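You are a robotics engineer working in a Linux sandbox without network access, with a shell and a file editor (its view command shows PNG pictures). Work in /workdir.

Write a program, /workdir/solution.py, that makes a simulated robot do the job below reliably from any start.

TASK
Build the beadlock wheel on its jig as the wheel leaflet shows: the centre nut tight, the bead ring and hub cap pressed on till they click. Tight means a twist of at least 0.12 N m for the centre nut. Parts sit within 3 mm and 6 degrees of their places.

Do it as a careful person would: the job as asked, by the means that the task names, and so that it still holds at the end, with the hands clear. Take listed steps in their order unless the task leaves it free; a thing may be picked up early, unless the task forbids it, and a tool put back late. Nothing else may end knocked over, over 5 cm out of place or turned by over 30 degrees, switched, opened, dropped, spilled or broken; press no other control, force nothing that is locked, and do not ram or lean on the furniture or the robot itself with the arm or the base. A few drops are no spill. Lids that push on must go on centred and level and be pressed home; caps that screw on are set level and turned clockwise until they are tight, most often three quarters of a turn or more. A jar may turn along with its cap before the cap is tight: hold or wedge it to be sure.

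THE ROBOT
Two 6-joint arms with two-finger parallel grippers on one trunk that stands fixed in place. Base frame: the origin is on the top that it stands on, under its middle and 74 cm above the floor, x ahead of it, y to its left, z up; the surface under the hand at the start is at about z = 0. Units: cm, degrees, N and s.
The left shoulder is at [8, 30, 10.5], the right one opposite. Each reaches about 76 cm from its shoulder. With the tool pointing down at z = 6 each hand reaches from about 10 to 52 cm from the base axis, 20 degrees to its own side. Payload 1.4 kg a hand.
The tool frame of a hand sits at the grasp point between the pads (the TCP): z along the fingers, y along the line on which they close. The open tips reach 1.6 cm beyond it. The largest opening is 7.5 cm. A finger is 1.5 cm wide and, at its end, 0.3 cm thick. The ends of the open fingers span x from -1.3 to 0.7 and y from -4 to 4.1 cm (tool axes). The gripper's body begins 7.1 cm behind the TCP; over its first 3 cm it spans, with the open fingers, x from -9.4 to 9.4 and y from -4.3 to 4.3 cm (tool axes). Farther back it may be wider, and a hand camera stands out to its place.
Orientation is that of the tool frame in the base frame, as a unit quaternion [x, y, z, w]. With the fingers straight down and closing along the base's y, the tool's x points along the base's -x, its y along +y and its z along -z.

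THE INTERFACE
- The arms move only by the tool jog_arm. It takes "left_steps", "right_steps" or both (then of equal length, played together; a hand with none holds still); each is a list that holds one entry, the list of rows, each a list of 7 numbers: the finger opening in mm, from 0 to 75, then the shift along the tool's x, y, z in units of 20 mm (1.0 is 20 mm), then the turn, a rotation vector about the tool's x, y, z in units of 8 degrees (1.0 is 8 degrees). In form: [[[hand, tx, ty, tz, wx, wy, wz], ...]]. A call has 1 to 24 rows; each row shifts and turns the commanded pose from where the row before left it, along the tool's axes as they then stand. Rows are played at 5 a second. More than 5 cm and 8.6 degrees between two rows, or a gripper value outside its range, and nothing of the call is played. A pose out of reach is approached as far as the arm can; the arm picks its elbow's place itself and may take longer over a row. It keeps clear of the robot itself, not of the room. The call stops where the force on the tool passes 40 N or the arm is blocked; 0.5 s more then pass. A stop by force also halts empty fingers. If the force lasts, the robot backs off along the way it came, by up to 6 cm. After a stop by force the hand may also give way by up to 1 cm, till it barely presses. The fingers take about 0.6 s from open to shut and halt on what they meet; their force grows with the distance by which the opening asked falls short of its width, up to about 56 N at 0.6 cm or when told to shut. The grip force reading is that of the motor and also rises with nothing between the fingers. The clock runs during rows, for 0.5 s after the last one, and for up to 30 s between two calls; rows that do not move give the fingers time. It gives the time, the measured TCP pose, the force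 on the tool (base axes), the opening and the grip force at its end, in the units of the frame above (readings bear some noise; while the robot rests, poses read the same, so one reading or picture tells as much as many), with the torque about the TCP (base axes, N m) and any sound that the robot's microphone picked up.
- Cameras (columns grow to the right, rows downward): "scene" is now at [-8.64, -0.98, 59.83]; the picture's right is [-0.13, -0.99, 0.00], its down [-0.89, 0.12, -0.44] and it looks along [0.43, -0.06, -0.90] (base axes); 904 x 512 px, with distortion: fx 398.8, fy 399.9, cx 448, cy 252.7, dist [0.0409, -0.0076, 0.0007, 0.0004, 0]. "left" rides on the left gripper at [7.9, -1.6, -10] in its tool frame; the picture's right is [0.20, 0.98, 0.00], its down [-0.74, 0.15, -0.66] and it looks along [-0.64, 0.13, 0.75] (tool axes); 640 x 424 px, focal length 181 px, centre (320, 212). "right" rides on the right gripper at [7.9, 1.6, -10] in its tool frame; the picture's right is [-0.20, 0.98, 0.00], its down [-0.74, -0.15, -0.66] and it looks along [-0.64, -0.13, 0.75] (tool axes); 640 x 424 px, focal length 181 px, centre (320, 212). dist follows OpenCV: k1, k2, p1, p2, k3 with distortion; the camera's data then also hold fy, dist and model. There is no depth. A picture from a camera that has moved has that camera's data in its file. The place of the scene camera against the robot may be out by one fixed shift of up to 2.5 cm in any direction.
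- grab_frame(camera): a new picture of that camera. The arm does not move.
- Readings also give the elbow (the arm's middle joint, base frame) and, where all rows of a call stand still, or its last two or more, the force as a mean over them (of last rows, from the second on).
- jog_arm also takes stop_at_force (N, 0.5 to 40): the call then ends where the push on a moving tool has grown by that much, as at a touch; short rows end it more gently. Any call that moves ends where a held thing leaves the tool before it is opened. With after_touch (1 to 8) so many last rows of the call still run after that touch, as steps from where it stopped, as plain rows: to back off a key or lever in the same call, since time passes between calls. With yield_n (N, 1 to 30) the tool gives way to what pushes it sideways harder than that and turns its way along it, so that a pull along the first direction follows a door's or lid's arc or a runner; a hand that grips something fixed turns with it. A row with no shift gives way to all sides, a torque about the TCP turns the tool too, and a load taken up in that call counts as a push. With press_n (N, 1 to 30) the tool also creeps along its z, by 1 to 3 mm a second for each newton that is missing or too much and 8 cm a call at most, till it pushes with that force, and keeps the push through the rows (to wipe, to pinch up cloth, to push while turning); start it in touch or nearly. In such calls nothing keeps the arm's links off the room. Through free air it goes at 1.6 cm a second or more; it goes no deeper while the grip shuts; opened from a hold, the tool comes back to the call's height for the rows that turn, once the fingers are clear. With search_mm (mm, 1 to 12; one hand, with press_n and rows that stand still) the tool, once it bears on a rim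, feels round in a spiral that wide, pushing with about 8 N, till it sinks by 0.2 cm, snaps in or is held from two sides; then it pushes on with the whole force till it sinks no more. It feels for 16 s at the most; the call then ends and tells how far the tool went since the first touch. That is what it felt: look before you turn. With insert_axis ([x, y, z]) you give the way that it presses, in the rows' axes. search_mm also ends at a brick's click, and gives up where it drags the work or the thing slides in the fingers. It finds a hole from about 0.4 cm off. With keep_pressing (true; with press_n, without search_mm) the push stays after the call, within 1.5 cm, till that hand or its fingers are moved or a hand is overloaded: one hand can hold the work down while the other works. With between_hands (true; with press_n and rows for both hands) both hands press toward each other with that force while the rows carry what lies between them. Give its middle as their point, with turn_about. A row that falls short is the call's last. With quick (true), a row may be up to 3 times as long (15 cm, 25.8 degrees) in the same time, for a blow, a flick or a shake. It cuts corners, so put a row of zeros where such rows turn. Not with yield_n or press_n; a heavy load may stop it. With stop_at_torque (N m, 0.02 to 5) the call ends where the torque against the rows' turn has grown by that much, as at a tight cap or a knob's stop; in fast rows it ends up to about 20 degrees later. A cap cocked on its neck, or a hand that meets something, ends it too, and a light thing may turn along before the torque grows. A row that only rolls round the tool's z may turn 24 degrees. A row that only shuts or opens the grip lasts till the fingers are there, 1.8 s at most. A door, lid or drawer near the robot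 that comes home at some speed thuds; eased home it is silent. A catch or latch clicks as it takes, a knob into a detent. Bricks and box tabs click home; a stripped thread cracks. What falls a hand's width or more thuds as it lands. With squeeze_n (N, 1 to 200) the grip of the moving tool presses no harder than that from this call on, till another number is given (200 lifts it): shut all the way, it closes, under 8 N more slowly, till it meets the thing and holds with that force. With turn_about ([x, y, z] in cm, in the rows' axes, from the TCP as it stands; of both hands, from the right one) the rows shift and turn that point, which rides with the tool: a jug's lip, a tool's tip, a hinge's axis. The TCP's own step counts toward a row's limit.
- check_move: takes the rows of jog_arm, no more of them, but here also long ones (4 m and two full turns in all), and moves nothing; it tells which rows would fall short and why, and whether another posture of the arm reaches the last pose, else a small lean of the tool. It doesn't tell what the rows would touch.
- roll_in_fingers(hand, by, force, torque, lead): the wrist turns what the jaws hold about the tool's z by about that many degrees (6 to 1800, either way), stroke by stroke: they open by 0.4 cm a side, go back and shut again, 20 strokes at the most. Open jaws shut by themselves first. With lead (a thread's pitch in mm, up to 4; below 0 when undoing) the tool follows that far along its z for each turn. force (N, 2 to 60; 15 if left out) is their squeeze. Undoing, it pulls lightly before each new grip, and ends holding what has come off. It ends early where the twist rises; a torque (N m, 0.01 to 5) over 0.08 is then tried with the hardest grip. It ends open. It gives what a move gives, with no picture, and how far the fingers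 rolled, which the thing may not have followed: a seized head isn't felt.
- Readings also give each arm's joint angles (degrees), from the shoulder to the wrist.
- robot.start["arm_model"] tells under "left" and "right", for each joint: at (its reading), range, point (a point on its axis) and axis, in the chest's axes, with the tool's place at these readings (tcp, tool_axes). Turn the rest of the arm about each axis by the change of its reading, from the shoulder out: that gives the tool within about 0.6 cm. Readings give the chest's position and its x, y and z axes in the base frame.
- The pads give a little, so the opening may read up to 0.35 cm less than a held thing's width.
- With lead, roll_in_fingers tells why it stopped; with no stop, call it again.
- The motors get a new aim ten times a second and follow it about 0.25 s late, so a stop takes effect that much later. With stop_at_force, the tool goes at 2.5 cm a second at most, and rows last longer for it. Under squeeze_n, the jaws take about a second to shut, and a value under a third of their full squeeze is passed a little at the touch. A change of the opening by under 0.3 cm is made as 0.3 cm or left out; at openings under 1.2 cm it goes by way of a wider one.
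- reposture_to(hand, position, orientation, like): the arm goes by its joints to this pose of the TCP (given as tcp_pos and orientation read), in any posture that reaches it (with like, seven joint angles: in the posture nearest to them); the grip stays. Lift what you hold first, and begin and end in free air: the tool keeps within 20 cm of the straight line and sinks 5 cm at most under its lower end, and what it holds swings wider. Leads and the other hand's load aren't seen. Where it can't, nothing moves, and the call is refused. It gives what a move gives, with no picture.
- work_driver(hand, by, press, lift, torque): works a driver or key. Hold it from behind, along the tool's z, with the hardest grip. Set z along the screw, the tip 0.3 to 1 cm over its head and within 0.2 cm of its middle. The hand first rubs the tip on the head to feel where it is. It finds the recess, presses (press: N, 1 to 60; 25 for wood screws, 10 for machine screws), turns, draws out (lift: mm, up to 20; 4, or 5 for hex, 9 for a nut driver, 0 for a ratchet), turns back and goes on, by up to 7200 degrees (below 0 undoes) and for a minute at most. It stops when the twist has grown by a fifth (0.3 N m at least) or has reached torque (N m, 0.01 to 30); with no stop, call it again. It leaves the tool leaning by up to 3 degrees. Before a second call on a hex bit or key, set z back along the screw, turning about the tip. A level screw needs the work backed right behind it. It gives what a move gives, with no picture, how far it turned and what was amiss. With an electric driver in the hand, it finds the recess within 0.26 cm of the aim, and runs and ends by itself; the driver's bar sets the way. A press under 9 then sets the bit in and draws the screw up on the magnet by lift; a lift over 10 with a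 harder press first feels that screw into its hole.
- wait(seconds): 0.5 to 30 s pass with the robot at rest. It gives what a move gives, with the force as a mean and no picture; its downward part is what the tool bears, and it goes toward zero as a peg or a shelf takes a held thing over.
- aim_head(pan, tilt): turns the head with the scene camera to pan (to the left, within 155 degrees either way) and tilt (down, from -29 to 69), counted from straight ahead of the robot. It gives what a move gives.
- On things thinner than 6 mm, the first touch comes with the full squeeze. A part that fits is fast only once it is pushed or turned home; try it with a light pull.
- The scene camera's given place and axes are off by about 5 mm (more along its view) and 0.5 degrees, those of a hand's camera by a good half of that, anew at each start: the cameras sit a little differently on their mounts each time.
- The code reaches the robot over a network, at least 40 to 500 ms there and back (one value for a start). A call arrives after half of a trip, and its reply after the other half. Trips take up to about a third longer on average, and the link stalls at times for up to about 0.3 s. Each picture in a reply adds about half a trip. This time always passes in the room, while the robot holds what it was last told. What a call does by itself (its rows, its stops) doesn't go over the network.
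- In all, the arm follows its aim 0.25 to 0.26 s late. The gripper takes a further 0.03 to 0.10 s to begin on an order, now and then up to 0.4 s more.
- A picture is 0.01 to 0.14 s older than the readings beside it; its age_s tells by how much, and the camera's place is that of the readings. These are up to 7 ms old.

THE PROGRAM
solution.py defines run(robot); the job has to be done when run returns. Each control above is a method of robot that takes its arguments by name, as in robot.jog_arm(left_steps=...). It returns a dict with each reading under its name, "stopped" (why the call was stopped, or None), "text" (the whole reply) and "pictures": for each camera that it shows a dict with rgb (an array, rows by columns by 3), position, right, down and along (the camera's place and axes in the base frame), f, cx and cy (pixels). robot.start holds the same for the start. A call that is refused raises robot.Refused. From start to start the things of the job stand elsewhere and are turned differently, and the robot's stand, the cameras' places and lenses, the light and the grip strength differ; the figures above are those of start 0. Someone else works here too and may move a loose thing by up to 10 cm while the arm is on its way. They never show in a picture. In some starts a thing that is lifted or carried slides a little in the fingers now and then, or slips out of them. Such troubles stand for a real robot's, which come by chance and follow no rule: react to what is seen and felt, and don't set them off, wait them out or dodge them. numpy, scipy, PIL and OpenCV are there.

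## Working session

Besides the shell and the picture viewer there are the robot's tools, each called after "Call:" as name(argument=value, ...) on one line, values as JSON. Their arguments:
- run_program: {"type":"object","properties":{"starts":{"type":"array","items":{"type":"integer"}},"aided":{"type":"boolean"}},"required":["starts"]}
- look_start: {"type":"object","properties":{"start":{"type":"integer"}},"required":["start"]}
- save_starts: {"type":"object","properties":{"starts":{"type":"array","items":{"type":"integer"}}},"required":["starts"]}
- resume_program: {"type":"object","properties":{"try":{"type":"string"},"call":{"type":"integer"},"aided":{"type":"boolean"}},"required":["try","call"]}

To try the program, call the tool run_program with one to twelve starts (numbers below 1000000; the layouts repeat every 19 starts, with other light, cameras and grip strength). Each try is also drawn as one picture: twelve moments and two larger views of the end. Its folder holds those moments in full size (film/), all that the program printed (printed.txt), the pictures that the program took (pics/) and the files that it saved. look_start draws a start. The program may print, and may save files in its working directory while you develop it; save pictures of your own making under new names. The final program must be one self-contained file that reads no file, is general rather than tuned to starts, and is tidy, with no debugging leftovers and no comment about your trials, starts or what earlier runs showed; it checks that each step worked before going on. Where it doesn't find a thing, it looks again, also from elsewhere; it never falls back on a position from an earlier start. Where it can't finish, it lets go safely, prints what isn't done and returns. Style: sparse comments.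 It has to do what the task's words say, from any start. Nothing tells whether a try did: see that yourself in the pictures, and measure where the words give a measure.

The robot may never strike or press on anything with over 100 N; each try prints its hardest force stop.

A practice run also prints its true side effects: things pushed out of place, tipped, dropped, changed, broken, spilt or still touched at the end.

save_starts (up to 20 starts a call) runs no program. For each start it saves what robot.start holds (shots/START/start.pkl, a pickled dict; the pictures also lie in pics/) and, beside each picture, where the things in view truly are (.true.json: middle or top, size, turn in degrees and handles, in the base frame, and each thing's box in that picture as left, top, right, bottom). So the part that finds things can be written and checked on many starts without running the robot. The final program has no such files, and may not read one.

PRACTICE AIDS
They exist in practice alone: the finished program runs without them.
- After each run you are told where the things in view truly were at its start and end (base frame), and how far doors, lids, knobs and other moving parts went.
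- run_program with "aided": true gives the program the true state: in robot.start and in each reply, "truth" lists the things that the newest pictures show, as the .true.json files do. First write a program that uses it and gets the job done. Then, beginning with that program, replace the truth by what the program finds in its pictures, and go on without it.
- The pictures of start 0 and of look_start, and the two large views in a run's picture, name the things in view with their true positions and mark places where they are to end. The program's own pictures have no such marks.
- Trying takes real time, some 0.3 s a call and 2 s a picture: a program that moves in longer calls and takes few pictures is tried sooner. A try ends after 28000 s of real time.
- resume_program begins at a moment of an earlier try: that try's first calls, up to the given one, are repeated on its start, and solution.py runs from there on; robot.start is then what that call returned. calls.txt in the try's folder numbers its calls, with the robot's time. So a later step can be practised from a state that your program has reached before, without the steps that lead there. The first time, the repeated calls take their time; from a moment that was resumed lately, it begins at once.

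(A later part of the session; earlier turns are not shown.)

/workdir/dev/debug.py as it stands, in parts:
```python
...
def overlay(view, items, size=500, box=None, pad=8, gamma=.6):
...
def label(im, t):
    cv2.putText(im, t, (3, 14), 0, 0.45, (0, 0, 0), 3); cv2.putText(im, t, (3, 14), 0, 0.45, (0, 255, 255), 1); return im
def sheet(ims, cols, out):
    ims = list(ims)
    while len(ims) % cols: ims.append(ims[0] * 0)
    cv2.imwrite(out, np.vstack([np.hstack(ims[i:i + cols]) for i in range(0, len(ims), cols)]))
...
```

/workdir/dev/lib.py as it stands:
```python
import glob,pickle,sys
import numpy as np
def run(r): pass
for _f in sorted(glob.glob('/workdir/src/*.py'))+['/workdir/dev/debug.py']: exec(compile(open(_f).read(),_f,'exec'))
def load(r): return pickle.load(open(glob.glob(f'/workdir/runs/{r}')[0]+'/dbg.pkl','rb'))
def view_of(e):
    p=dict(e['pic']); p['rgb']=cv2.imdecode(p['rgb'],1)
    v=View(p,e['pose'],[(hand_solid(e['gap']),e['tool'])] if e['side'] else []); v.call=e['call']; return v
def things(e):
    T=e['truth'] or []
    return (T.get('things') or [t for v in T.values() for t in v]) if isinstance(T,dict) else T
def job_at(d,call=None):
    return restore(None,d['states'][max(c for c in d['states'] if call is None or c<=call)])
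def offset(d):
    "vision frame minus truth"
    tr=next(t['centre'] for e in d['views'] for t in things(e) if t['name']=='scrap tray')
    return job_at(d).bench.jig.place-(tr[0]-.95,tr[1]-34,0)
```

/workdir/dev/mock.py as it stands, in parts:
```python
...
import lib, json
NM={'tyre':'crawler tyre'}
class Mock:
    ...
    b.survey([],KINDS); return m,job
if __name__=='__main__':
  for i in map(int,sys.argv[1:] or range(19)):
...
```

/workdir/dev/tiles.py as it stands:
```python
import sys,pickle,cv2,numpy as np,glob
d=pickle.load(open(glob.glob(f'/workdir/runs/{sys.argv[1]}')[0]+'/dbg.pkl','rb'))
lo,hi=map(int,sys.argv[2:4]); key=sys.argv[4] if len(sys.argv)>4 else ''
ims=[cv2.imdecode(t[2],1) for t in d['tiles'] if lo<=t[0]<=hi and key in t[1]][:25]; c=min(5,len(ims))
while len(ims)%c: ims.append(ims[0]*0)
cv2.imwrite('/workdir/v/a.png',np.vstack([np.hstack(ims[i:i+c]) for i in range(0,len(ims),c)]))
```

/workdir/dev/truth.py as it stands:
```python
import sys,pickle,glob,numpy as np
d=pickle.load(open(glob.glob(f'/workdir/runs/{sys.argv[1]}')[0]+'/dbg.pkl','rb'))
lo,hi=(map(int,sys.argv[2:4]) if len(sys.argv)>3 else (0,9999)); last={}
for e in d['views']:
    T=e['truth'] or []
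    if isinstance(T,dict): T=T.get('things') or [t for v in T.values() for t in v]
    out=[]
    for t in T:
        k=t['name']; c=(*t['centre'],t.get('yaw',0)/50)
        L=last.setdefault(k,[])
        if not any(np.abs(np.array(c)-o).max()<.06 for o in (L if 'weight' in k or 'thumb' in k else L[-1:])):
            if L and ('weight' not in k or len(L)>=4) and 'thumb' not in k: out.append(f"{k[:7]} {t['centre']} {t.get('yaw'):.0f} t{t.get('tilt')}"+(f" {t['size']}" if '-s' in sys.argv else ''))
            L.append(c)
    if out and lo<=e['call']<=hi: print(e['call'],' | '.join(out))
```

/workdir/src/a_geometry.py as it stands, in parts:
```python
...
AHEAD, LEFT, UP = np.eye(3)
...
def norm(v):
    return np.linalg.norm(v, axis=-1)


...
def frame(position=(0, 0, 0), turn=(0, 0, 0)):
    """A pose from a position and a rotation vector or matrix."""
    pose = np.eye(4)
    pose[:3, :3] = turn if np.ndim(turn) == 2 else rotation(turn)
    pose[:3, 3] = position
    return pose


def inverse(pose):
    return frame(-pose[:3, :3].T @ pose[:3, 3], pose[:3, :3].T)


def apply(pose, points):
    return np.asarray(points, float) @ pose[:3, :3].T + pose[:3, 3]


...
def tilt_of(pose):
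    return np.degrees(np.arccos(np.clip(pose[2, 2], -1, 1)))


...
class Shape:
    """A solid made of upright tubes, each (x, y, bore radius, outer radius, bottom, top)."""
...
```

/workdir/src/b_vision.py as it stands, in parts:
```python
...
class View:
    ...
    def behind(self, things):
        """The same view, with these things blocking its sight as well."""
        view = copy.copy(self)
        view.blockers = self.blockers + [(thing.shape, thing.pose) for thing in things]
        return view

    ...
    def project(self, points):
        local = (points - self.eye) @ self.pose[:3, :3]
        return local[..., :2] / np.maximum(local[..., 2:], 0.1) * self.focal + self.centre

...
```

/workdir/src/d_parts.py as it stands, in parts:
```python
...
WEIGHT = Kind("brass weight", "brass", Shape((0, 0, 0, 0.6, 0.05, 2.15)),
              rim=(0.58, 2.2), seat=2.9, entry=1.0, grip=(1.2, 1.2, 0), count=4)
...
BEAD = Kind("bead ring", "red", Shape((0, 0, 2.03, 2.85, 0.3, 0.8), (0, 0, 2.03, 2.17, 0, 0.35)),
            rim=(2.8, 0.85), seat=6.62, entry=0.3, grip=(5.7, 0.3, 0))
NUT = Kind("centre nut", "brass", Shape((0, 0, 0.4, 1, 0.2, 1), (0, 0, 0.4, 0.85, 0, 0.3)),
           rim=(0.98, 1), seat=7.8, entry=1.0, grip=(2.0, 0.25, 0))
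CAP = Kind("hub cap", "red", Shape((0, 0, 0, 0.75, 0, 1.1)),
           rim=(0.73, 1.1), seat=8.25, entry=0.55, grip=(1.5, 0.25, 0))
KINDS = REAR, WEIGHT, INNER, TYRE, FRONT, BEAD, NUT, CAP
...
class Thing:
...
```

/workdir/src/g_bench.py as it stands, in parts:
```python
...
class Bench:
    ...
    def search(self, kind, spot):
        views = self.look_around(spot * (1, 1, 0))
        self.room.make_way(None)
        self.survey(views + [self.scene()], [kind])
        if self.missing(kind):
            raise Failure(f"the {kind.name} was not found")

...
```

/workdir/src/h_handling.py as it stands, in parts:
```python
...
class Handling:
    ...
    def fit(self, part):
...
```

```bash
cd /workdir/dev; cat > t.py <<'E'
from lib import *
ims=[]
d=load('026_start3')
for c in (219,226,258,281,288,300):
    e=next(e for e in d['views'] if e['call']==c); v=view_of(e); t=next(t for t in things(e) if 'front' in t['name'])
    p=frame(t['centre']+offset(d)-UP); print(c,t['centre'],t['yaw'],apply(inverse(e['tool']),p[:3,3]))
    ims.append(label(overlay(v,[],500,(*v.project(p[:3,3]+UP),55),gamma=.42),str(c)))
sheet(ims,3,'/workdir/v/a.png')
E
python3 t.py; sed -n '/^.219/,/^.226/p' ../runs/026_start3/notes.txt
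```

```text
219 [11.4, -2.9, 1.0] -140.0 [ 0.33 -0.05  5.31]
226 [29.2, 4.0, 9.3] -108.0 [0.08 0.02 3.67]
258 [29.2, 3.8, 9.0] -108.0 [-0.23 -0.06  3.54]
281 [11.5, -3.4, 1.0] -159.0 [ 0.18 -0.05  5.21]
288 [29.3, 3.7, 10.3] -148.0 [-0.08 -0.09  2.82]
300 [29.2, 3.9, 6.1] -148.0 [-0.34  0.11  6.44]
[219]   track front rim half [ 0.04 -0.22  0.  ] [  0.     0.   -29.08] 0.26 0.26 18
[219] plan front rim half left 0.93 pitch 0.00 [80.31 25.05 95.22 56.27 86.85 12.48]
[221]   settle [-0.56 -0.84  1.6 ] [-0.14  0.13  0.16]
[222]   settle [-0.01 -0.14  0.94] [-0.14 -0.02 -0.13]
[223] gripped 1.90 24.20 [0.02 0.   2.79]
[226]   grip [-1.1   0.16  0.1 ] [-0.1 -4.2 -0. ] 0.13 0.13 1.77
```

View /workdir/v/a.png

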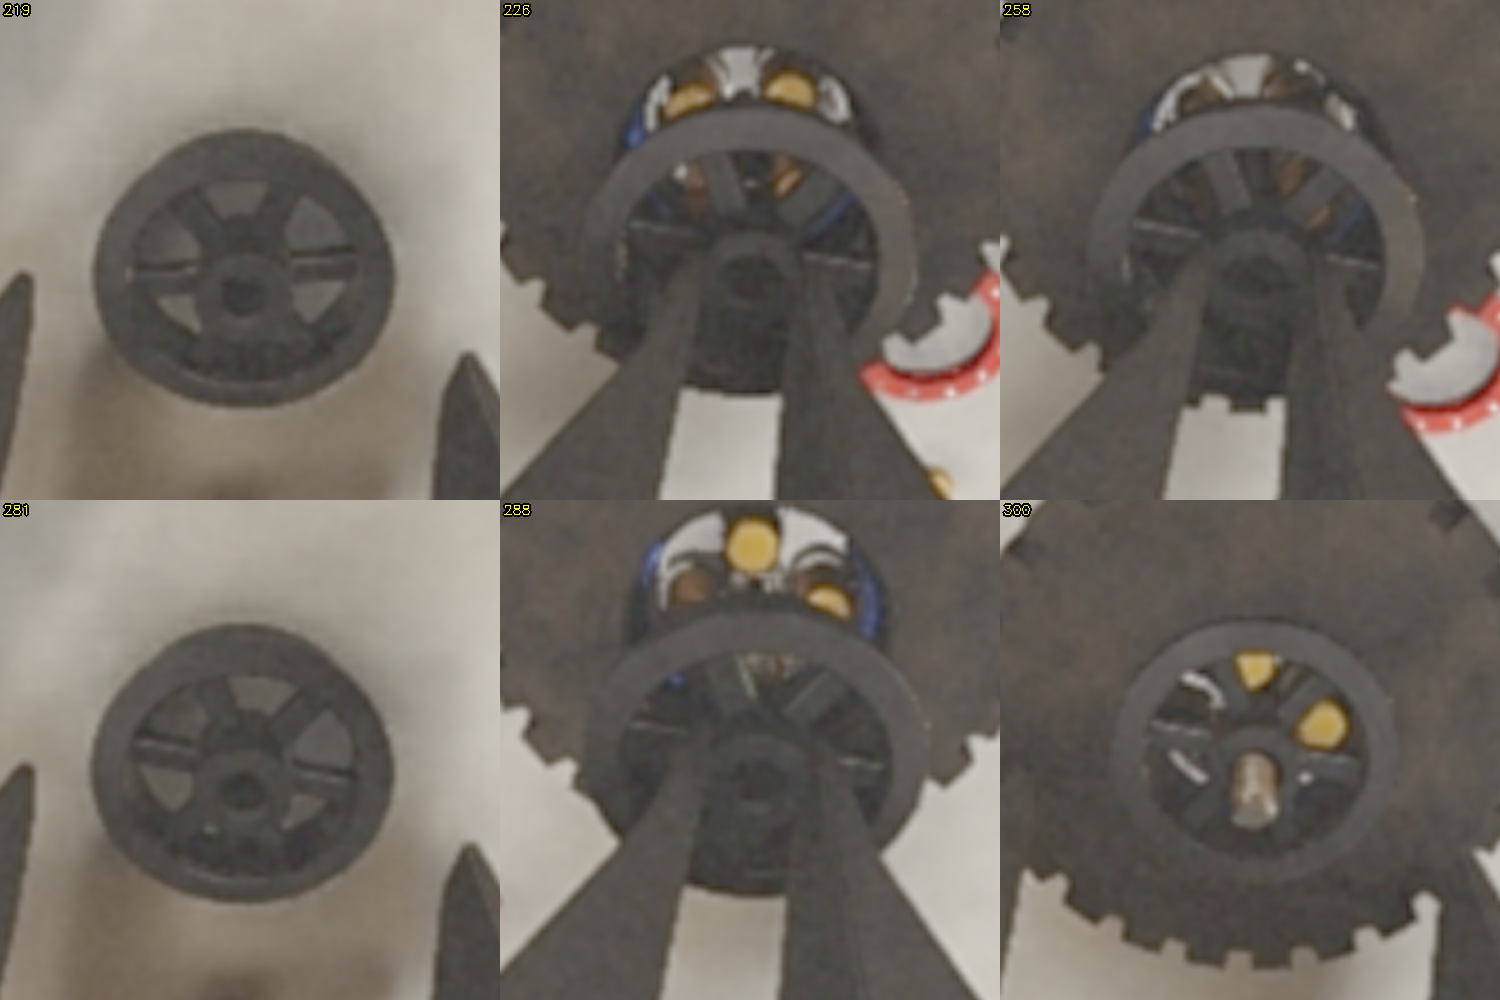

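```bash
cd /workdir; grep -v "settle\|found\|spurned\|wheel" runs/026_start4/notes.txt | awk '/===== brass/,/===== inner/' | cut -c1-130 | grep -v "work 0\.[13]" | head -70; cd dev; python3 truth.py 026_start4 60 230; grep -A8 STOP ../runs/026_start8/notes.txt | head -10 | cut -c1-220; for s in 0 2 7 8; do python3 truth.py 026_start$s | grep -o "front r[^|]*" | tr '\n' ' '; echo; done
```

```text
[63] ===== brass weight
[63] plan brass weight right 1.11 pitch 0.00 [57.27 52.12 50.24 75.08 87.7  13.41]
[65]   track brass weight [-0.01  0.05  0.  ] [0. 0. 0.] 0.50 0.50 16
[65]   track brass weight [-0.63 -0.43  0.  ] [0. 0. 0.] -0.00 -0.00 17
[65] TROUBLE the brass weight is not where it was
[67] RESYNC [-0.21  0.94 -1.63  0.96 -0.15 -0.21] [-0.4  0.7  0.2]
[69] ===== lost
[82] plan brass weight right 1.48 pitch 0.00 [ 71.32  41.32  69.01  66.9   87.67 -41.31]
[85]   track brass weight [-0.14 -0.08  0.  ] [0. 0. 0.] 0.45 0.45 16
[85]   track brass weight [-0.05 -0.1   0.  ] [0. 0. 0.] 0.27 0.27 17
[85] plan brass weight right 0.98 pitch 0.00 [ 71.35  41.02  69.51  66.7   87.66 -41.3 ]
[91] gripped 1.10 26.30 [-0.03  0.    2.78]
[94]   grip [1.06 0.34 0.33] [-0.13  1.05 -0.  ] 0.00 0.02 1.08
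[96]   grip [ 0.29 -0.05  0.03] [0.03 0.1  0.  ] -0.15 -0.00 1.08
[97]   work 0 1.55 -> [0.4  0.27 6.14] [0.1 0.8 3.5] 1.08
[98]   work 0 0.61 -> [0.45 0.36 5.7 ] [0.7 1.7 7.6] 1.08
[101]   work 0.51 0.60 -> [-0.17 -0.25  6.12] [ 0.7 -0.8  3.9] 1.08
[103]   grip [0.23 0.09 0.06] [-0.06  0.09  0.  ] -0.11 -0.02 1.08
[108]   work 0 1.45 -> [0.96 0.13 6.25] [0.3 0.  3.6] 1.08
[111]   work 0.51 0.60 -> [ 0.72 -0.99  6.12] [-0.4  0.1  3.9] 1.08
[113]   grip [ 0.83 -0.18 -0.17] [0.07 0.57 0.  ] 0.08 0.00 1.08
[116]   work 0 1.54 -> [ 1.14 -0.75  5.87] [-1.  -0.3  1.7] 1.08
[117]   work 0 0.59 -> [ 0.88 -0.55  5.63] [ 1.3 -0.5  5.9] 1.08
[120]   work 0.51 0.57 -> [-2.16  0.7   5.58] [1.4 0.  4.1] 1.08
[121] TROUBLE the brass weight would not go into its place
[131] plan brass weight right 0.98 pitch 0.00 [ 71.35  41.02  69.51  66.7   87.66 -41.3 ]
[133]   track brass weight [-0.01  0.05  0.  ] [0. 0. 0.] 0.44 0.44 16
[133]   track brass weight [-0.04  0.46  0.  ] [0. 0. 0.] 0.06 0.06 17
[133] TROUBLE the brass weight is not where it was
[136] ===== lost
[150] plan brass weight right 0.93 pitch 0.00 [32.24 30.16 88.12 59.51 87.99 -0.17]
[152]   track hub cap [ 0.05 -0.04  0.  ] [0. 0. 0.] 0.64 0.64 16
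[152]   track centre nut [ 0.08 -0.02  0.  ] [0. 0. 0.] 0.46 0.46 16
[152]   track brass weight [ 0.24 -0.04  0.  ] [0. 0. 0.] 0.61 0.61 17
[152] plan brass weight right 0.43 pitch 0.00 [31.97 30.56 87.51 59.72 87.99 -0.17]
[156] gripped 1.08 25.50 [ 0.04 -0.    2.92]
[158]   grip [ 0.28 -0.18 -0.49] [ 0.08  2.85 -0.  ] 0.29 0.24 1.08
[160]   grip [-0.71 -0.28 -0.09] [ 0.12 -1.05 -0.  ] 0.46 0.04 1.08
[163]   work 0 1.41 -> [0.96 0.41 4.96] [0.8 0.6 1.3] 1.08
[164]   work 0 0.50 -> [ 0.02  0.71 -2.1 ] [0.9 0.7 2.3] 1.08
[168] seated brass weight [ 0.08 -0.36 -0.02] [0.64 0.39 0.  ] 0.41 0.19
[168] ===== brass weight
[168] plan brass weight right 0.43 pitch 0.00 [ 26.91  35.34  79.96  62.51  88.08 -13.57]
[170]   track hub cap [0.02 0.01 0.  ] [0. 0. 0.] 0.07 0.07 16
[170]   track brass weight [ 0.24 -0.02  0.  ] [0. 0. 0.] 0.51 0.51 17
[170] plan brass weight right 0.43 pitch 0.00 [ 26.72  35.84  79.16  62.82  88.08 -13.57]
[175] gripped 1.08 21.50 [0.01 0.   2.87]
[177]   grip [-0.   -0.28  0.02] [ 0.1  -0.27  0.  ] 0.34 0.26 1.08
[179]   grip [-0.2  -0.2  -0.05] [ 0.09 -0.52  0.  ] 0.28 0.22 1.08
[183]   work 0 1.60 -> [ 0.9  -0.29  3.96] [0.3 0.6 0.1] 1.08
[184]   work 0 0.40 -> [ 0.78  0.02 -1.3 ] [ 0.7 -0.1  3.4] 1.08
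[188] seated brass weight [-0.47  0.08 -0.09] [-0.09  0.12 -0.  ] 0.41 0.33
[188] ===== brass weight
[188] plan brass weight left 1.51 pitch 8.00 [ 56.82   8.61 116.23  44.7   83.85 -29.93]
[191]   track brass weight [ 0.06 -0.15  0.  ] [0. 0. 0.] 0.51 0.51 15
[191]   track brass weight [ 0.15 -0.07  0.  ] [0. 0. 0.] 0.44 0.44 16
[191] plan brass weight left 1.04 pitch 8.00 [ 56.66   8.9  115.89  44.75  83.85 -29.94]
[194] gripped 1.08 25.10 [ 0.19 -0.    2.82]
[196]   grip [-1.79  0.08  0.04] [-0.05 -0.62 -0.  ] 0.48 0.37 1.08
[198]   grip [ 0.26 -0.12  0.01] [0.06 0.27 0.  ] 0.15 0.02 1.08
[203]   work 0 1.49 -> [ 0.63 -0.54  4.65] [0.7 0.1 0.6] 1.08
[204]   work 0 0.46 -> [ 0.6  -0.33 -1.35] [-0.1  0.1  2.5] 1.08
[208] seated brass weight [-1.22  0.66 -0.21] [-0.34 -0.26 -0.  ] 0.37 0.17
[208] ===== brass weight
[208] plan brass weight left 1.15 pitch 0.00 [ 51.76  10.45 115.29  50.99  87.72  10.86]
[210]   track brass weight [0.01 0.02 0.  ] [0. 0. 0.] 0.46 0.46 17
[210] plan brass weight left 0.65 pitch 0.00 [ 51.71  10.43 115.31  50.99  87.72  10.86]
[215] gripped 1.08 22.00 [-0.06 -0.    2.93]
[217]   grip [-1.46  0.19 -0.07] [-0.15 -0.18 -0.  ] 0.44 0.31 1.08
[219]   grip [ 0.17  0.15 -0.24] [-0.13  0.5  -0.  ] 0.44 0.28 1.08
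63 rear ri [24.2, -1.1, 5.5] -90 t0
65 brass w [23.8, 6.1, 1.1] -11 t0
94 brass w [25.4, 0.1, 10.5] 118 t0
96 brass w [25.5, 0.0, 5.8] 118 t1
103 brass w [25.5, 0.1, 5.9] 118 t2
113 brass w [25.6, 0.0, 5.9] 117 t2
133 brass w [22.4, 8.9, 1.1] -173 t0
158 brass w [25.2, 0.1, 10.5] 25 t0
160 brass w [25.4, -0.1, 5.9] 26 t3
168 brass w [25.2, -0.1, 4.0] 25 t0
177 brass w [23.1, -2.0, 10.1] -76 t0
179 brass w [23.2, -2.1, 5.8] -76 t0
188 brass w [25.3, -0.1, 4.0] 25 t0 | brass w [23.1, -2.2, 4.0] -77 t0
196 brass w [25.2, -2.2, 10.4] 29 t1
198 brass w [25.0, -2.2, 5.9] 28 t1
208 brass w [25.2, -2.1, 4.0] 30 t0
217 brass w [23.1, -0.2, 10.9] -178 t1
219 brass w [23.0, 0.0, 5.7] -178 t0
225 brass w [25.2, -0.1, 4.0] 17 t0 | brass w [23.1, -2.2, 4.0] -67 t0 | brass w [23.1, -0.1, 4.0] -178 t0
[112] STOP stopped in row 14 (right hand): the held thing left the tool; the commanded pose is now the measured one [38.61 -1.36  9.82] [ 1.3 -0.2  0. ] [-0.02 -0.01  0.04] 0.00
[112] TROUBLE stopped in row 14 (right hand): the held thing left the tool; the commanded pose is now the measured one
[115] RESYNC [ 0.   -0.8   1.43 -0.93  0.    0.  ] [-0.2 -2.2 -0.5]
[117] ===== lost
[118] RESYNC [-0.23  1.12 -1.77  1.36 -0.24  0.12] [-0.7 -0.7 -0.1]
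[128] found brass weight [41.46 -3.91] 0.38
[128]   spurned brass weight [51.44  2.18] 0.30
[128] plan brass weight left 3.07 pitch 24.00 [30.83 49.05 57.6  52.81 90.01  2.06]
[130] RESYNC [ 0.21  0.48 -1.27  0.53 -0.05 -0.26] [ 0.4 -0.3 -0.5]
--
front r [29.0, 4.0, 10.3] -159 t0 front r [29.2, 3.9, 6.1] -159 t0 front r [29.2, 3.8, 6.1] -160 t0  front r [29.2, 3.8, 6.1] -165 t0  front r [29.2, 3.9, 6.1] -167 t0  front r [29.2, 3.8, 6.1] -159 t0  
front r [29.2, 3.9, 10.2] -153 t0 front r [29.2, 3.9, 6.1] -153 t0 front r [29.3, 3.8, 6.1] -150 t0  front r [29.2, 3.8, 6.1] -157 t0  front r [29.2, 3.9, 6.1] -159 t0  front r [29.2, 3.8, 6.1] -151 t0  
front r [29.1, 3.8, 10.2] -167 t1 front r [29.1, 3.8, 6.1] -167 t0 front r [29.1, 3.9, 6.1] -172 t0  front r [29.1, 3.9, 6.1] -175 t0  front r [29.2, 3.8, 6.1] -167 t0  
front r [29.1, 3.8, 10.4] 6 t0 front r [29.1, 3.8, 6.1] 6 t0 front r [29.1, 3.9, 6.1] 6 t0  front r [29.1, 3.9, 6.1] 2 t0  front r [29.2, 3.9, 6.1] -2 t0  front r [29.2, 3.9, 6.1] 6 t0  front r [29.3, 3.9, 6.1] 6 t0 
```

```bash
cd /workdir; sed -n '/^.10[4-9]/,/^.15[0-9]/p' runs/026_start8/notes.txt | grep -v "settle" | cut -c1-150 | head -40; cd dev; python3 truth.py 026_start8 100 160; python3 tiles.py 026_start4 64 135
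```

```text
[104]   wheel [-0.75 -0.21 -0.02] -4.11 0.36
[104] seated brass weight [ 0.48 -0.01  0.03] [ 0.21  0.23 -0.  ] 0.31 0.24
[104] ===== brass weight
[104] plan brass weight right 1.08 pitch 8.00 [16.39 45.28 62.96 64.99 89.84  0.12]
[108]   track brass weight [-0.05 -0.02  0.  ] [0. 0. 0.] 0.46 0.46 18
[108] plan brass weight right 0.58 pitch 8.00 [16.39 45.13 63.22 64.88 89.84  0.12]
[111] gripped 1.08 25.00 [ 0.25 -0.    2.92]
[112] EXTRA jog_arm {'stopped in row 14 (right hand)': 'the held thing left the tool; the commanded pose is now the measured one'}
[112] STOP stopped in row 14 (right hand): the held thing left the tool; the commanded pose is now the measured one [38.61 -1.36  9.82] [ 1.3 -0.2  0.
[112] TROUBLE stopped in row 14 (right hand): the held thing left the tool; the commanded pose is now the measured one
[115] RESYNC [ 0.   -0.8   1.43 -0.93  0.    0.  ] [-0.2 -2.2 -0.5]
[117] ===== lost
[118] RESYNC [-0.23  1.12 -1.77  1.36 -0.24  0.12] [-0.7 -0.7 -0.1]
[128] found brass weight [41.46 -3.91] 0.38
[128]   spurned brass weight [51.44  2.18] 0.30
[128] plan brass weight left 3.07 pitch 24.00 [30.83 49.05 57.6  52.81 90.01  2.06]
[130] RESYNC [ 0.21  0.48 -1.27  0.53 -0.05 -0.26] [ 0.4 -0.3 -0.5]
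[132]   track brass weight [ 0. -0.  0.] [0. 0. 0.] 0.61 0.61 15
[132]   track brass weight [0.13 0.13 0.  ] [0. 0. 0.] 0.41 0.41 16
[132] plan brass weight left 2.58 pitch 24.00 [30.64 49.19 57.35 52.91 90.02  2.06]
[135] gripped 1.08 22.90 [ 0.83 -0.    2.94]
[137]   grip [0.24 0.02 0.3 ] [ 0.   -0.26 -0.  ] 0.14 0.08 1.08
[139]   grip [-0.88  0.34 -0.44] [-0.21 -0.07  0.  ] 0.17 0.02 1.08
[139]   wheel [ 0.28 -1.12 -0.6 ] -3.39 0.37
[144]   work 0 1.51 -> [ 0.34 -0.74  4.37] [ 0.2 -0.1  0.8] 1.08
[145]   work 0 0.44 -> [-0.07  0.04 -2.65] [0.4 0.4 1. ] 1.08
[149]   wheel [-0.24 -0.84 -0.34] -3.93 0.41
[149] seated brass weight [-0.53  0.8  -0.23] [-0.1  -0.39  0.  ] 0.27 0.02
[149] ===== brass weight
[149] plan brass weight right 1.19 pitch 8.00 [37.24 42.86 66.93 63.33 89.53  0.03]
[153]   track brass weight [-0.01  0.02  0.  ] [0. 0. 0.] 0.44 0.44 18
104 brass w [28.1, 4.9, 4.0] 136 t0 | brass w [28.1, 2.8, 4.0] 172 t0
120 brass w [40.6, -3.3, 1.1] 10 t0
137 brass w [30.1, 2.7, 10.6] 11 t0
139 brass w [30.2, 2.9, 5.9] 11 t0
149 brass w [30.2, 2.8, 4.0] 11 t0 | brass w [28.2, 5.0, 4.0] 136 t0
158 brass w [30.4, 5.0, 10.5] 14 t0
160 brass w [30.1, 4.8, 5.5] 15 t2
```

View /workdir/v/a.png

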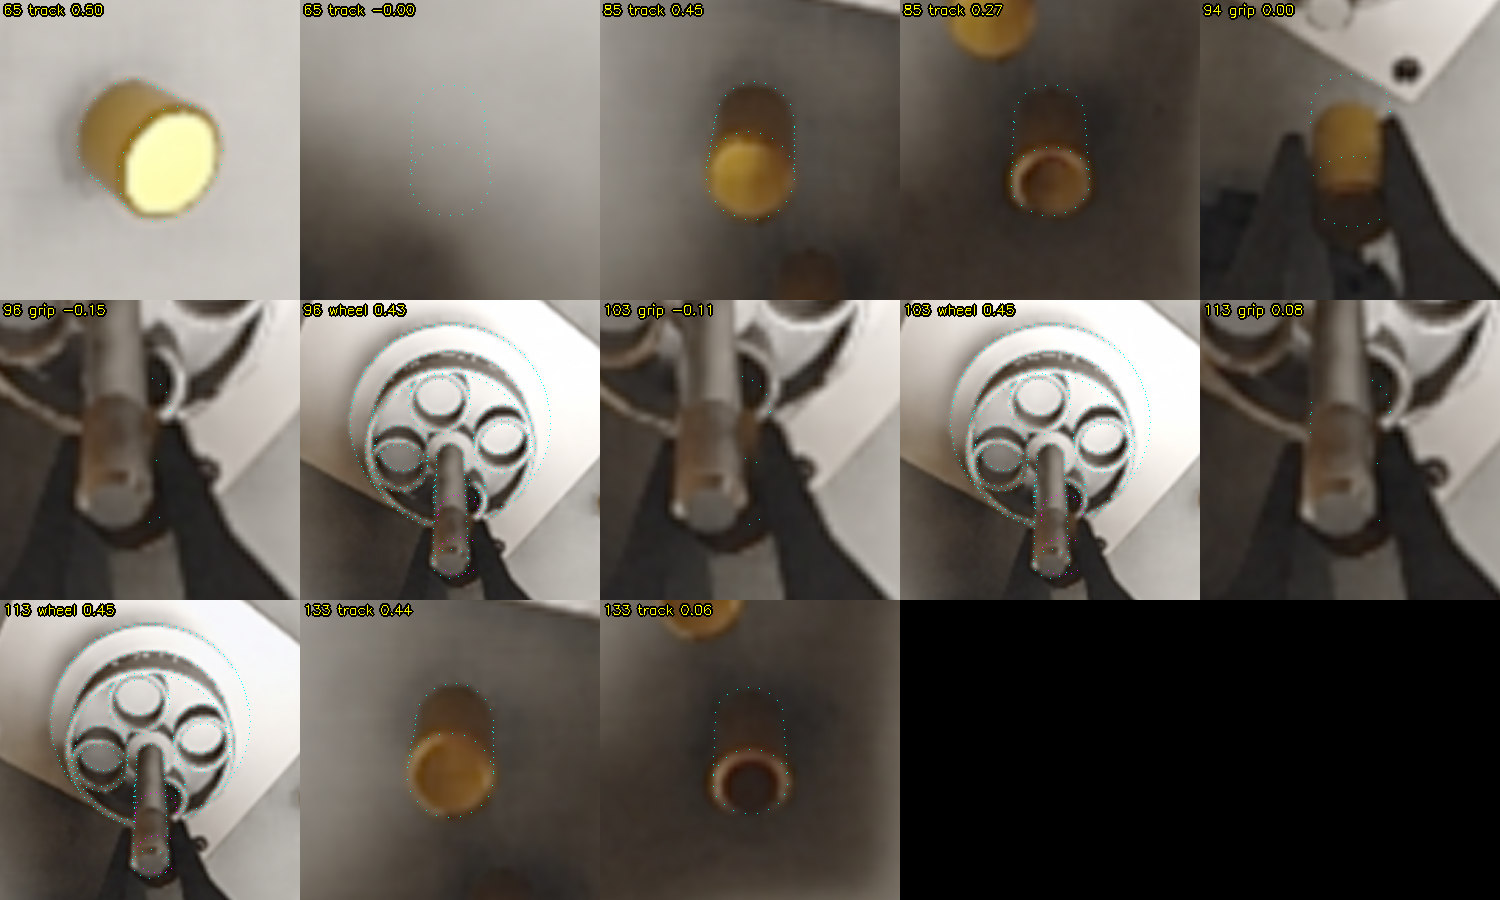

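```bash
cd /workdir/dev; cat > t.py <<'E'
from lib import *
ims=[]
D=[load(f'026_start{s}') for s in (0,2,3,7,8)]
for k in (CAP,NUT,BEAD):
  for d in D:
    e=[e for e in d['views'] if e.get('held')==KINDS.index(k)][0]; v=view_of(e)
    p=e['tool']@e['grip']
    ims.append(label(overlay(v,[(k.shape,p)] if k is BEAD else [],300,(*v.project(p[:3,3]+.5*UP),24 if k.shape.radius<2 else 52),gamma=.5),str(e['call'])))
sheet(ims,5,'/workdir/v/a.png')
E
python3 t.py
```

```text
(no output)
```

View /workdir/v/a.png

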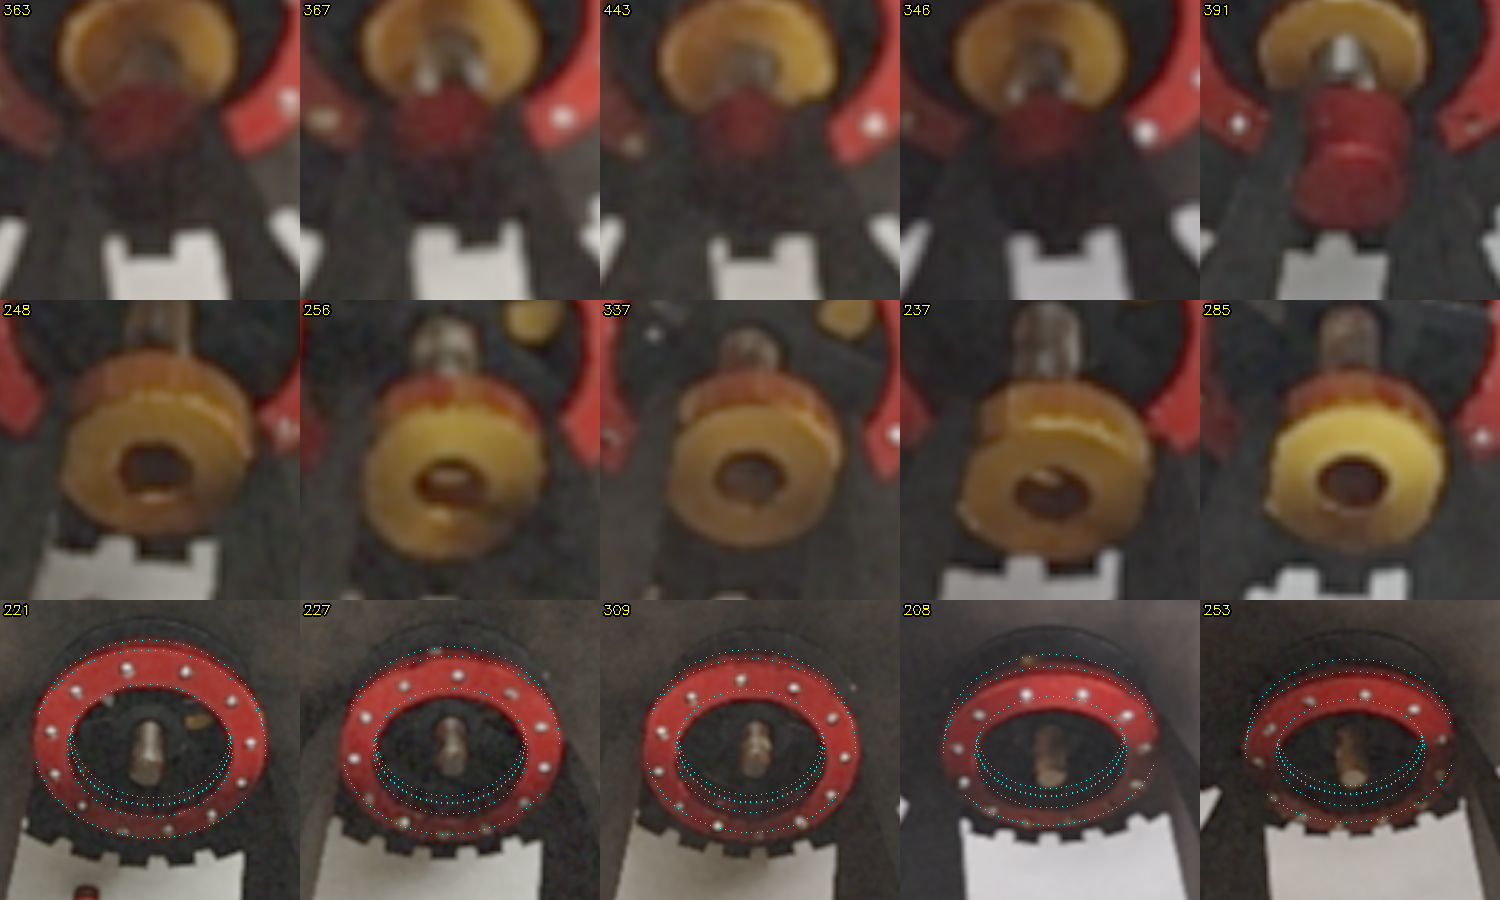

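```bash
cd /workdir/dev; cat > slides.py <<'E'
from lib import *
NM={'tyre':'crawler tyre'}
def held_cases(pattern):
    for r in sorted(glob.glob(f'/workdir/runs/{pattern}')):
        r=r.split('/')[-1]; d=load(r); off=offset(d); lastgrip=-1
        picks=[int(n[1:n.index(']')]) for n in d['notes'] if 'gripped' in n]
        for e in d['views']:
            if 'held' not in e: continue
            k=KINDS[e['held']]; ex=e['tool']@e['grip']; c=apply(ex,UP*k.shape.height/2)
            ts=[t for t in things(e) if t['name']==NM.get(k.name,k.name)]
            if not ts: continue
            t=min(ts,key=lambda t:norm(t['centre']+off-c)); g=max(p for p in picks if p<e['call'])
            mid=t['size'][2]/2
            yield r,e,k,np.array(t['centre'])+off,mid,t,g!=lastgrip
            lastgrip=g
if __name__=='__main__':
    S={}
    for r,e,k,c,mid,t,first in held_cases(sys.argv[1]):
        if first:
            ex=e['tool']@e['grip']; dv=(c-apply(ex,UP*mid))@e['tool'][:3,:3]*10; S.setdefault(k.name,[]).append(dv)
            if norm(dv)>2.8 or abs(t['tilt']-tilt_of(ex))>3: print(r,e['call'],k.name,dv.round(1),t['tilt'],round(tilt_of(ex)))
    for k,v in S.items(): print(k,len(v),np.median(v,0).round(1),(1.48*np.median(np.abs(v-np.median(v,0)),0)).round(1))
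E
python3 slides.py '026*'
```

```text
026_start0 108 brass weight [-1.6 -1.1 -2.2] 1 0
026_start0 248 centre nut [ 3.7 -0.2 -0.9] 1 0
026_start2 135 brass weight [ 0.1  0.3 -2.8] 4 4
026_start2 175 tyre [-3.7 -1.3  0.3] 0 1
026_start3 167 tyre [-4.3  0.1 -0.5] 1 0
026_start3 206 tyre [-3.3  0.3  0.5] 0 0
026_start3 226 front rim half [0.7 0.2 8.7] 2 0
026_start7 128 brass weight [-2.2  0.4 -1.8] 2 2
026_start7 208 bead ring [ 0.5  1.  -1.5] 4 0
026_start8 137 brass weight [-1.5 -0.2 -3.6] 0 0
026_start8 198 tyre [-4.3 -0.4 -1.2] 1 0
rear rim half 6 [ 0.4 -0.2 -0.4] [0.7 0.3 1.6]
brass weight 25 [-0.5 -0.1 -1.3] [0.7 0.5 1.1]
inner ring 5 [-0.1 -0.5 -1.5] [0.6 0.3 0.3]
tyre 6 [-3.5 -0.2 -0.8] [1.1 0.5 0.9]
front rim half 6 [ 0.5 -0.2  0.2] [0.4 0.3 0.5]
bead ring 5 [-0.1 -0.2 -1.4] [0.5 0.6 0.3]
centre nut 5 [ 0.5 -0.2 -1.6] [0.7 0.4 1.4]
hub cap 5 [ 0.1 -0.3 -0.4] [0.3 0.3 0.5]
```

```bash
cd /workdir/dev; cat > t.py <<'E'
from slides import *
cache={}
for r,e,k,c,mid,t,first in held_cases('026*'):
    if not first or k not in (WEIGHT,NUT): continue
    d=cache.get(r) or cache.setdefault(r,load(r))
    g=max(int(n[1:n.index(']')]) for n in d['notes'] if 'gripped' in n and int(n[1:n.index(']')])<e['call'])
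    T={x[0]:x for x in d['trace']}; mv=(T[g][8][:3,3]-T[g-1][8][:3,3])@T[g][8][:3,:3]*10
    v=view_of(e).behind([Thing(Shape(*e['wheel'][0]),e['wheel'][1])]); ex=e['tool']@e['grip']; R=e['tool'][:3,:3]
    tr=R@np.array([.78,0,.62]); p,s=v.search(k.shape,ex,np.arange(-.6,.6,.03)[:,None]*tr)
    p,s=v.fit(k.shape,p,np.transpose([np.r_[tr*.3,0,0,0],np.r_[R[:,1]*.05,0,0,0]]))
    print(r[-6:],e['call'],e['side'][0],k.name[:3],'closing',mv.round(1),'true',((c-apply(ex,UP*mid))@R*10).round(1),'img',round((p[:3,3]-ex[:3,3])@tr*10,1),round(s,2),'J6',round(T[g][4][5]),'pitch',round(180-tilt_of(T[g][8])))
E
python3 t.py
```

```text
start0 72 r bra closing [0.4 0.2 1.7] true [ 1.1 -0.5 -1.4] img -0.8 0.39 J6 4 pitch 0
start0 91 l bra closing [-0.2 -0.5  0.5] true [ 1.  -0.2 -0.6] img -0.1 0.42 J6 11 pitch 0
start0 108 l bra closing [0.5 0.6 2.4] true [-1.6 -1.1 -2.2] img -3.0 0.18 J6 53 pitch 0
start0 141 r bra closing [0.5 0.1 0.4] true [-0.5  0.1  0.2] img -0.9 0.41 J6 4 pitch 8
start0 248 l cen closing [ 0.2 -0.   0.7] true [ 3.7 -0.2 -0.9] img 1.8 0.44 J6 -2 pitch 8
start2 76 l bra closing [1.  0.8 2. ] true [-0.2 -0.1 -1.3] img -1.4 0.37 J6 10 pitch 0
start2 95 l bra closing [0.3 0.4 1.8] true [-0.6 -0.2 -2.2] img -1.5 0.16 J6 36 pitch 0
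start2 115 l bra closing [0.3 0.2 0.2] true [-0.1 -0.2  0.2] img -1.3 0.35 J6 -17 pitch 0
start2 135 r bra closing [ 0.8 -0.   2.7] true [ 0.1  0.3 -2.8] img -2.4 0.31 J6 -1 pitch 0
start2 256 l cen closing [ 0.1 -0.3  1.6] true [-0.5  0.1 -1.6] img -0.7 0.31 J6 -17 pitch 0
start3 69 l bra closing [0.3 0.2 0.4] true [-0.7 -0.6  0.1] img -0.8 0.36 J6 11 pitch 0
start3 88 r bra closing [-0.2  0.8  1.5] true [-0.3  0.5 -1. ] img -1.4 0.3 J6 -44 pitch 0
start3 109 l bra closing [-1.1  0.3 -0.7] true [ 1.3  0.5 -1.3] img 0.3 0.49 J6 29 pitch 16
start3 128 r bra closing [0.2 0.3 1.1] true [ 0.2 -0.5 -0.7] img -1.0 0.33 J6 -4 pitch 8
start3 337 l cen closing [ 0.4 -0.2  0.1] true [ 0.5 -0.2 -0.1] img -0.3 0.44 J6 41 pitch 0
start4 94 r bra closing [1.  0.1 2.6] true [-1.5  0.2 -2.3] img -2.8 0.27 J6 -41 pitch 0
start4 158 r bra closing [ 0.4 -0.3  2.7] true [ 0.   0.4 -2.7] img -1.3 0.33 J6 0 pitch 0
start4 177 r bra closing [-0.1  0.   1.2] true [ 1.2  0.5 -1. ] img 0.1 0.35 J6 -13 pitch 0
start4 196 l bra closing [ 0.1 -0.2  1.5] true [-0.3 -0.6 -0.9] img -1.3 0.44 J6 -30 pitch 8
start4 217 l bra closing [0.2 0.5 2.3] true [-0.5 -0.1 -2.5] img -1.2 0.43 J6 11 pitch 0
start7 72 r bra closing [0.3 0.2 0.7] true [-0.5  0.6 -1.2] img -1.0 0.45 J6 -1 pitch 8
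start7 89 l bra closing [-0.   0.2  0.9] true [-1.4 -0.1 -0.8] img -1.0 0.26 J6 12 pitch 0
start7 109 r bra closing [ 0.7 -0.4  2.2] true [-0.6 -0.2 -2.3] img -2.2 0.31 J6 -1 pitch 8
start7 128 r bra closing [1.4 0.7 1.8] true [-2.2  0.4 -1.8] img -2.8 0.34 J6 -30 pitch 8
start7 237 l cen closing [0.6 0.4 1.5] true [ 0.2  0.6 -2.6] img -1.6 0.42 J6 0 pitch 8
start8 72 r bra closing [ 0.7 -0.3  1.7] true [ 0.1  0.2 -2.1] img -1.2 0.34 J6 0 pitch 0
start8 94 l bra closing [ 0.9 -0.2  1.2] true [-0.6 -0.5 -2.5] img -2.1 0.39 J6 15 pitch 0
start8 137 l bra closing [1.8 0.  3.4] true [-1.5 -0.2 -3.6] img -3.5 0.6 J6 2 pitch 24
start8 158 r bra closing [ 0.4 -0.1  0.9] true [-0.5  0.3 -0.8] img -1.1 0.6 J6 0 pitch 8
start8 285 l cen closing [-0.1 -0.2  1.6] true [ 0.9 -0.6 -2.5] img -0.2 0.47 J6 15 pitch 0
```

```bash
cd /workdir/dev; cat > t.py <<'E'
from lib import *
for r in ('026_start0','026_start8'):
  d=load(r); T=d['trace']; n=0
  for a,b in zip(T,T[1:]):
    if a[1]==b[1] and (a[3]==b[3]).all() and abs(a[6][2])<2.0 and n<16:
        n+=1; print(b[0],'gap',round(a[9],1),round(b[9],1),'move',((b[8]-a[8])[:3,3]*10).round(1),'lag',(a[3]-a[4]).round(2),'dq',(b[4]-a[4]).round(2),'Fz',a[6][2],b[6][2])
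E
python3 t.py
```

```text
129 gap 1.1 1.7 move [0.1 0.7 0.8] lag [-0.16 -0.39  0.84 -1.19 -0.38  0.29] dq [-0.09 -0.5   0.46 -0.34  0.08  0.09] Fz -0.2 1.2
166 gap 5.3 5.3 move [ 0.7 -0.3  1.5] lag [ 0.24  0.04  0.19 -0.19  0.34  0.35] dq [ 0.06 -0.2  -0.1  -0.02  0.24 -0.09] Fz 0.6 0.0
202 gap 1.8 1.8 move [-0.3  1.  -0.8] lag [-0.24 -0.12  0.16 -0.   -0.27 -0.58] dq [-0.07  0.26 -0.12  0.33 -0.08 -0.56] Fz -0.2 -0.3
268 gap 2.0 3.1 move [-0.3 -0.7 -0. ] lag [-0.23 -0.31 -0.04  0.09 -0.15 -0.76] dq [-0.17  0.02 -0.06  0.04 -0.18 -0.43] Fz 0.6 -1.1
275 gap 2.1 3.0 move [-0.2  0.3  0.1] lag [-0.24 -0.4   0.26 -0.14  0.06 -0.83] dq [-0.08 -0.31  0.38 -0.31 -0.01  0.01] Fz 0.3 -0.1
282 gap 2.1 3.0 move [-0.9  0.6 -0.5] lag [-0.26 -0.47  0.57 -0.49 -0.16 -0.74] dq [-0.22 -0.36  0.55 -0.27 -0.12 -0.48] Fz 0.9 0.1
289 gap 2.1 3.0 move [-0.3  0.4 -0.7] lag [-0.24  0.05  0.01  0.    0.07 -0.83] dq [-0.   -0.07  0.24 -0.08  0.01 -0.38] Fz -0.1 0.4
296 gap 2.1 3.0 move [ 0.1 -0.5  0.7] lag [-0.25 -0.17  0.08 -0.05 -0.05 -0.63] dq [-0.22 -0.11 -0.02 -0.03 -0.1  -0.38] Fz -1.8 -0.2
303 gap 1.9 3.0 move [-0.3  0.1  0.4] lag [-0.13 -0.15 -0.09  0.02  0.05 -0.34] dq [ 0.03  0.01 -0.1   0.18  0.03  0.08] Fz -0.9 0.6
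318 gap 1.9 3.0 move [-0.3  0.3 -0.2] lag [-0.21 -0.16  0.12 -0.03  0.04 -0.75] dq [-0.15  0.05 -0.03  0.19 -0.03 -0.39] Fz 0.4 -0.2
325 gap 1.9 3.0 move [-0.3 -0.1  0.5] lag [-0.16 -0.13 -0.04  0.05  0.12 -0.55] dq [ 0.08 -0.13  0.08 -0.02  0.1  -0.11] Fz 0.2 -0.2
350 gap 2.1 3.0 move [ 0.2 -0.2 -0. ] lag [-0.23 -0.23 -0.01 -0.07  0.14  0.5 ] dq [-0.02  0.01 -0.01 -0.02  0.11  0.56] Fz -0.7 -0.7
61 gap 4.7 5.6 move [-0.3 -0.4 -0.1] lag [ 0.02  0.28  0.59 -0.61 -0.26  0.18] dq [-0.12  0.05 -0.04  0.02 -0.19 -0.08] Fz 1.9 0.1
78 gap 1.1 1.1 move [-1.5 -1.1 -4.4] lag [ 0.26 -0.24  1.26 -0.83 -0.19  0.14] dq [ 0.13  0.21  0.78 -0.33 -0.02  0.11] Fz 0.4 -0.2
98 gap 1.1 1.1 move [-0.8  0.1 -0.3] lag [ 0.31  0.16  0.39 -0.31  0.38  0.36] dq [0.2  0.01 0.08 0.06 0.2  0.2 ] Fz 0.1 -0.1
114 gap 0.0 1.0 move [-0.2 -0.2  0.3] lag [ 0.08 -0.08  0.02  0.01  0.01 -0.02] dq [ 0.01  0.01 -0.07  0.12  0.02  0.  ] Fz 0.7 -0.1
117 gap 1.0 7.5 move [ 0.3  0.8 -1. ] lag [ 0.06 -0.11  0.59 -0.42 -0.07  0.01] dq [-0.03  0.36 -0.4   0.13 -0.19  0.14] Fz -0.5 0.1
143 gap 1.1 1.1 move [ 0.4 -0.4 -0.4] lag [ 0.11  0.4   0.04 -0.03 -0.2   0.17] dq [ 0.01  0.17 -0.13  0.01 -0.01  0.08] Fz -0.2 0.6
146 gap 1.1 1.7 move [ 0.5  0.1 -0.4] lag [ 0.11  0.62  0.04 -0.06  0.21  0.19] dq [ 0.03  0.12 -0.07  0.    0.14  0.01] Fz 1.0 0.8
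302 gap 2.1 3.1 move [-0.4  0.3  0. ] lag [-0.04 -0.45  0.32 -0.15  0.11 -0.36] dq [-0.15 -0.09  0.11 -0.   -0.09 -0.01] Fz 0.5 -0.9
308 gap 2.0 3.0 move [-0.  -0.1  0.4] lag [-0.12 -0.42  0.45 -0.26 -0.01 -0.88] dq [-0.01 -0.09  0.01  0.02 -0.06 -0.32] Fz 1.3 -0.2
314 gap 2.0 3.0 move [0.2 0.2 0.1] lag [-0.04 -0.35  0.43 -0.3   0.5  -0.36] dq [ 0.01  0.   -0.    0.01  0.18  0.  ] Fz 1.8 -0.2
320 gap 2.0 3.0 move [ 0.2  0.4 -0.2] lag [ 0.06 -0.44  0.33 -0.03  0.35 -0.58] dq [-0.01  0.07 -0.03  0.1   0.21 -0.1 ] Fz 0.1 0.5
328 gap 2.0 3.0 move [-0.1 -0.   0.1] lag [-0.05 -0.75  0.75 -0.48  0.24 -0.55] dq [-0.01 -0.01 -0.01  0.08 -0.01 -0.36] Fz -0.5 0.3
335 gap 2.0 3.0 move [0.1 0.3 0.2] lag [-0.01 -0.41  0.57 -0.51  0.72 -0.18] dq [ 0.02  0.   -0.02  0.07  0.19  0.08] Fz 0.5 -0.3
341 gap 2.0 3.0 move [ 0.  -0.   0.1] lag [ 0.08 -0.44  0.54 -0.4   0.43  0.02] dq [ 0.03 -0.04  0.05 -0.06  0.11  0.08] Fz 0.5 -0.8
347 gap 2.0 3.0 move [-0.6  0.7  0.5] lag [ 0.06 -0.68  0.71 -0.36  0.45 -0.86] dq [ 0.01 -0.48  0.52 -0.29  0.07 -0.31] Fz 0.7 0.0
355 gap 2.0 3.0 move [-0.9  0.6 -0.2] lag [-0.13 -0.27  0.16 -0.03 -0.01 -0.35] dq [-0.02 -0.23  0.32 -0.06 -0.09 -0.28] Fz -0.8 0.3
```

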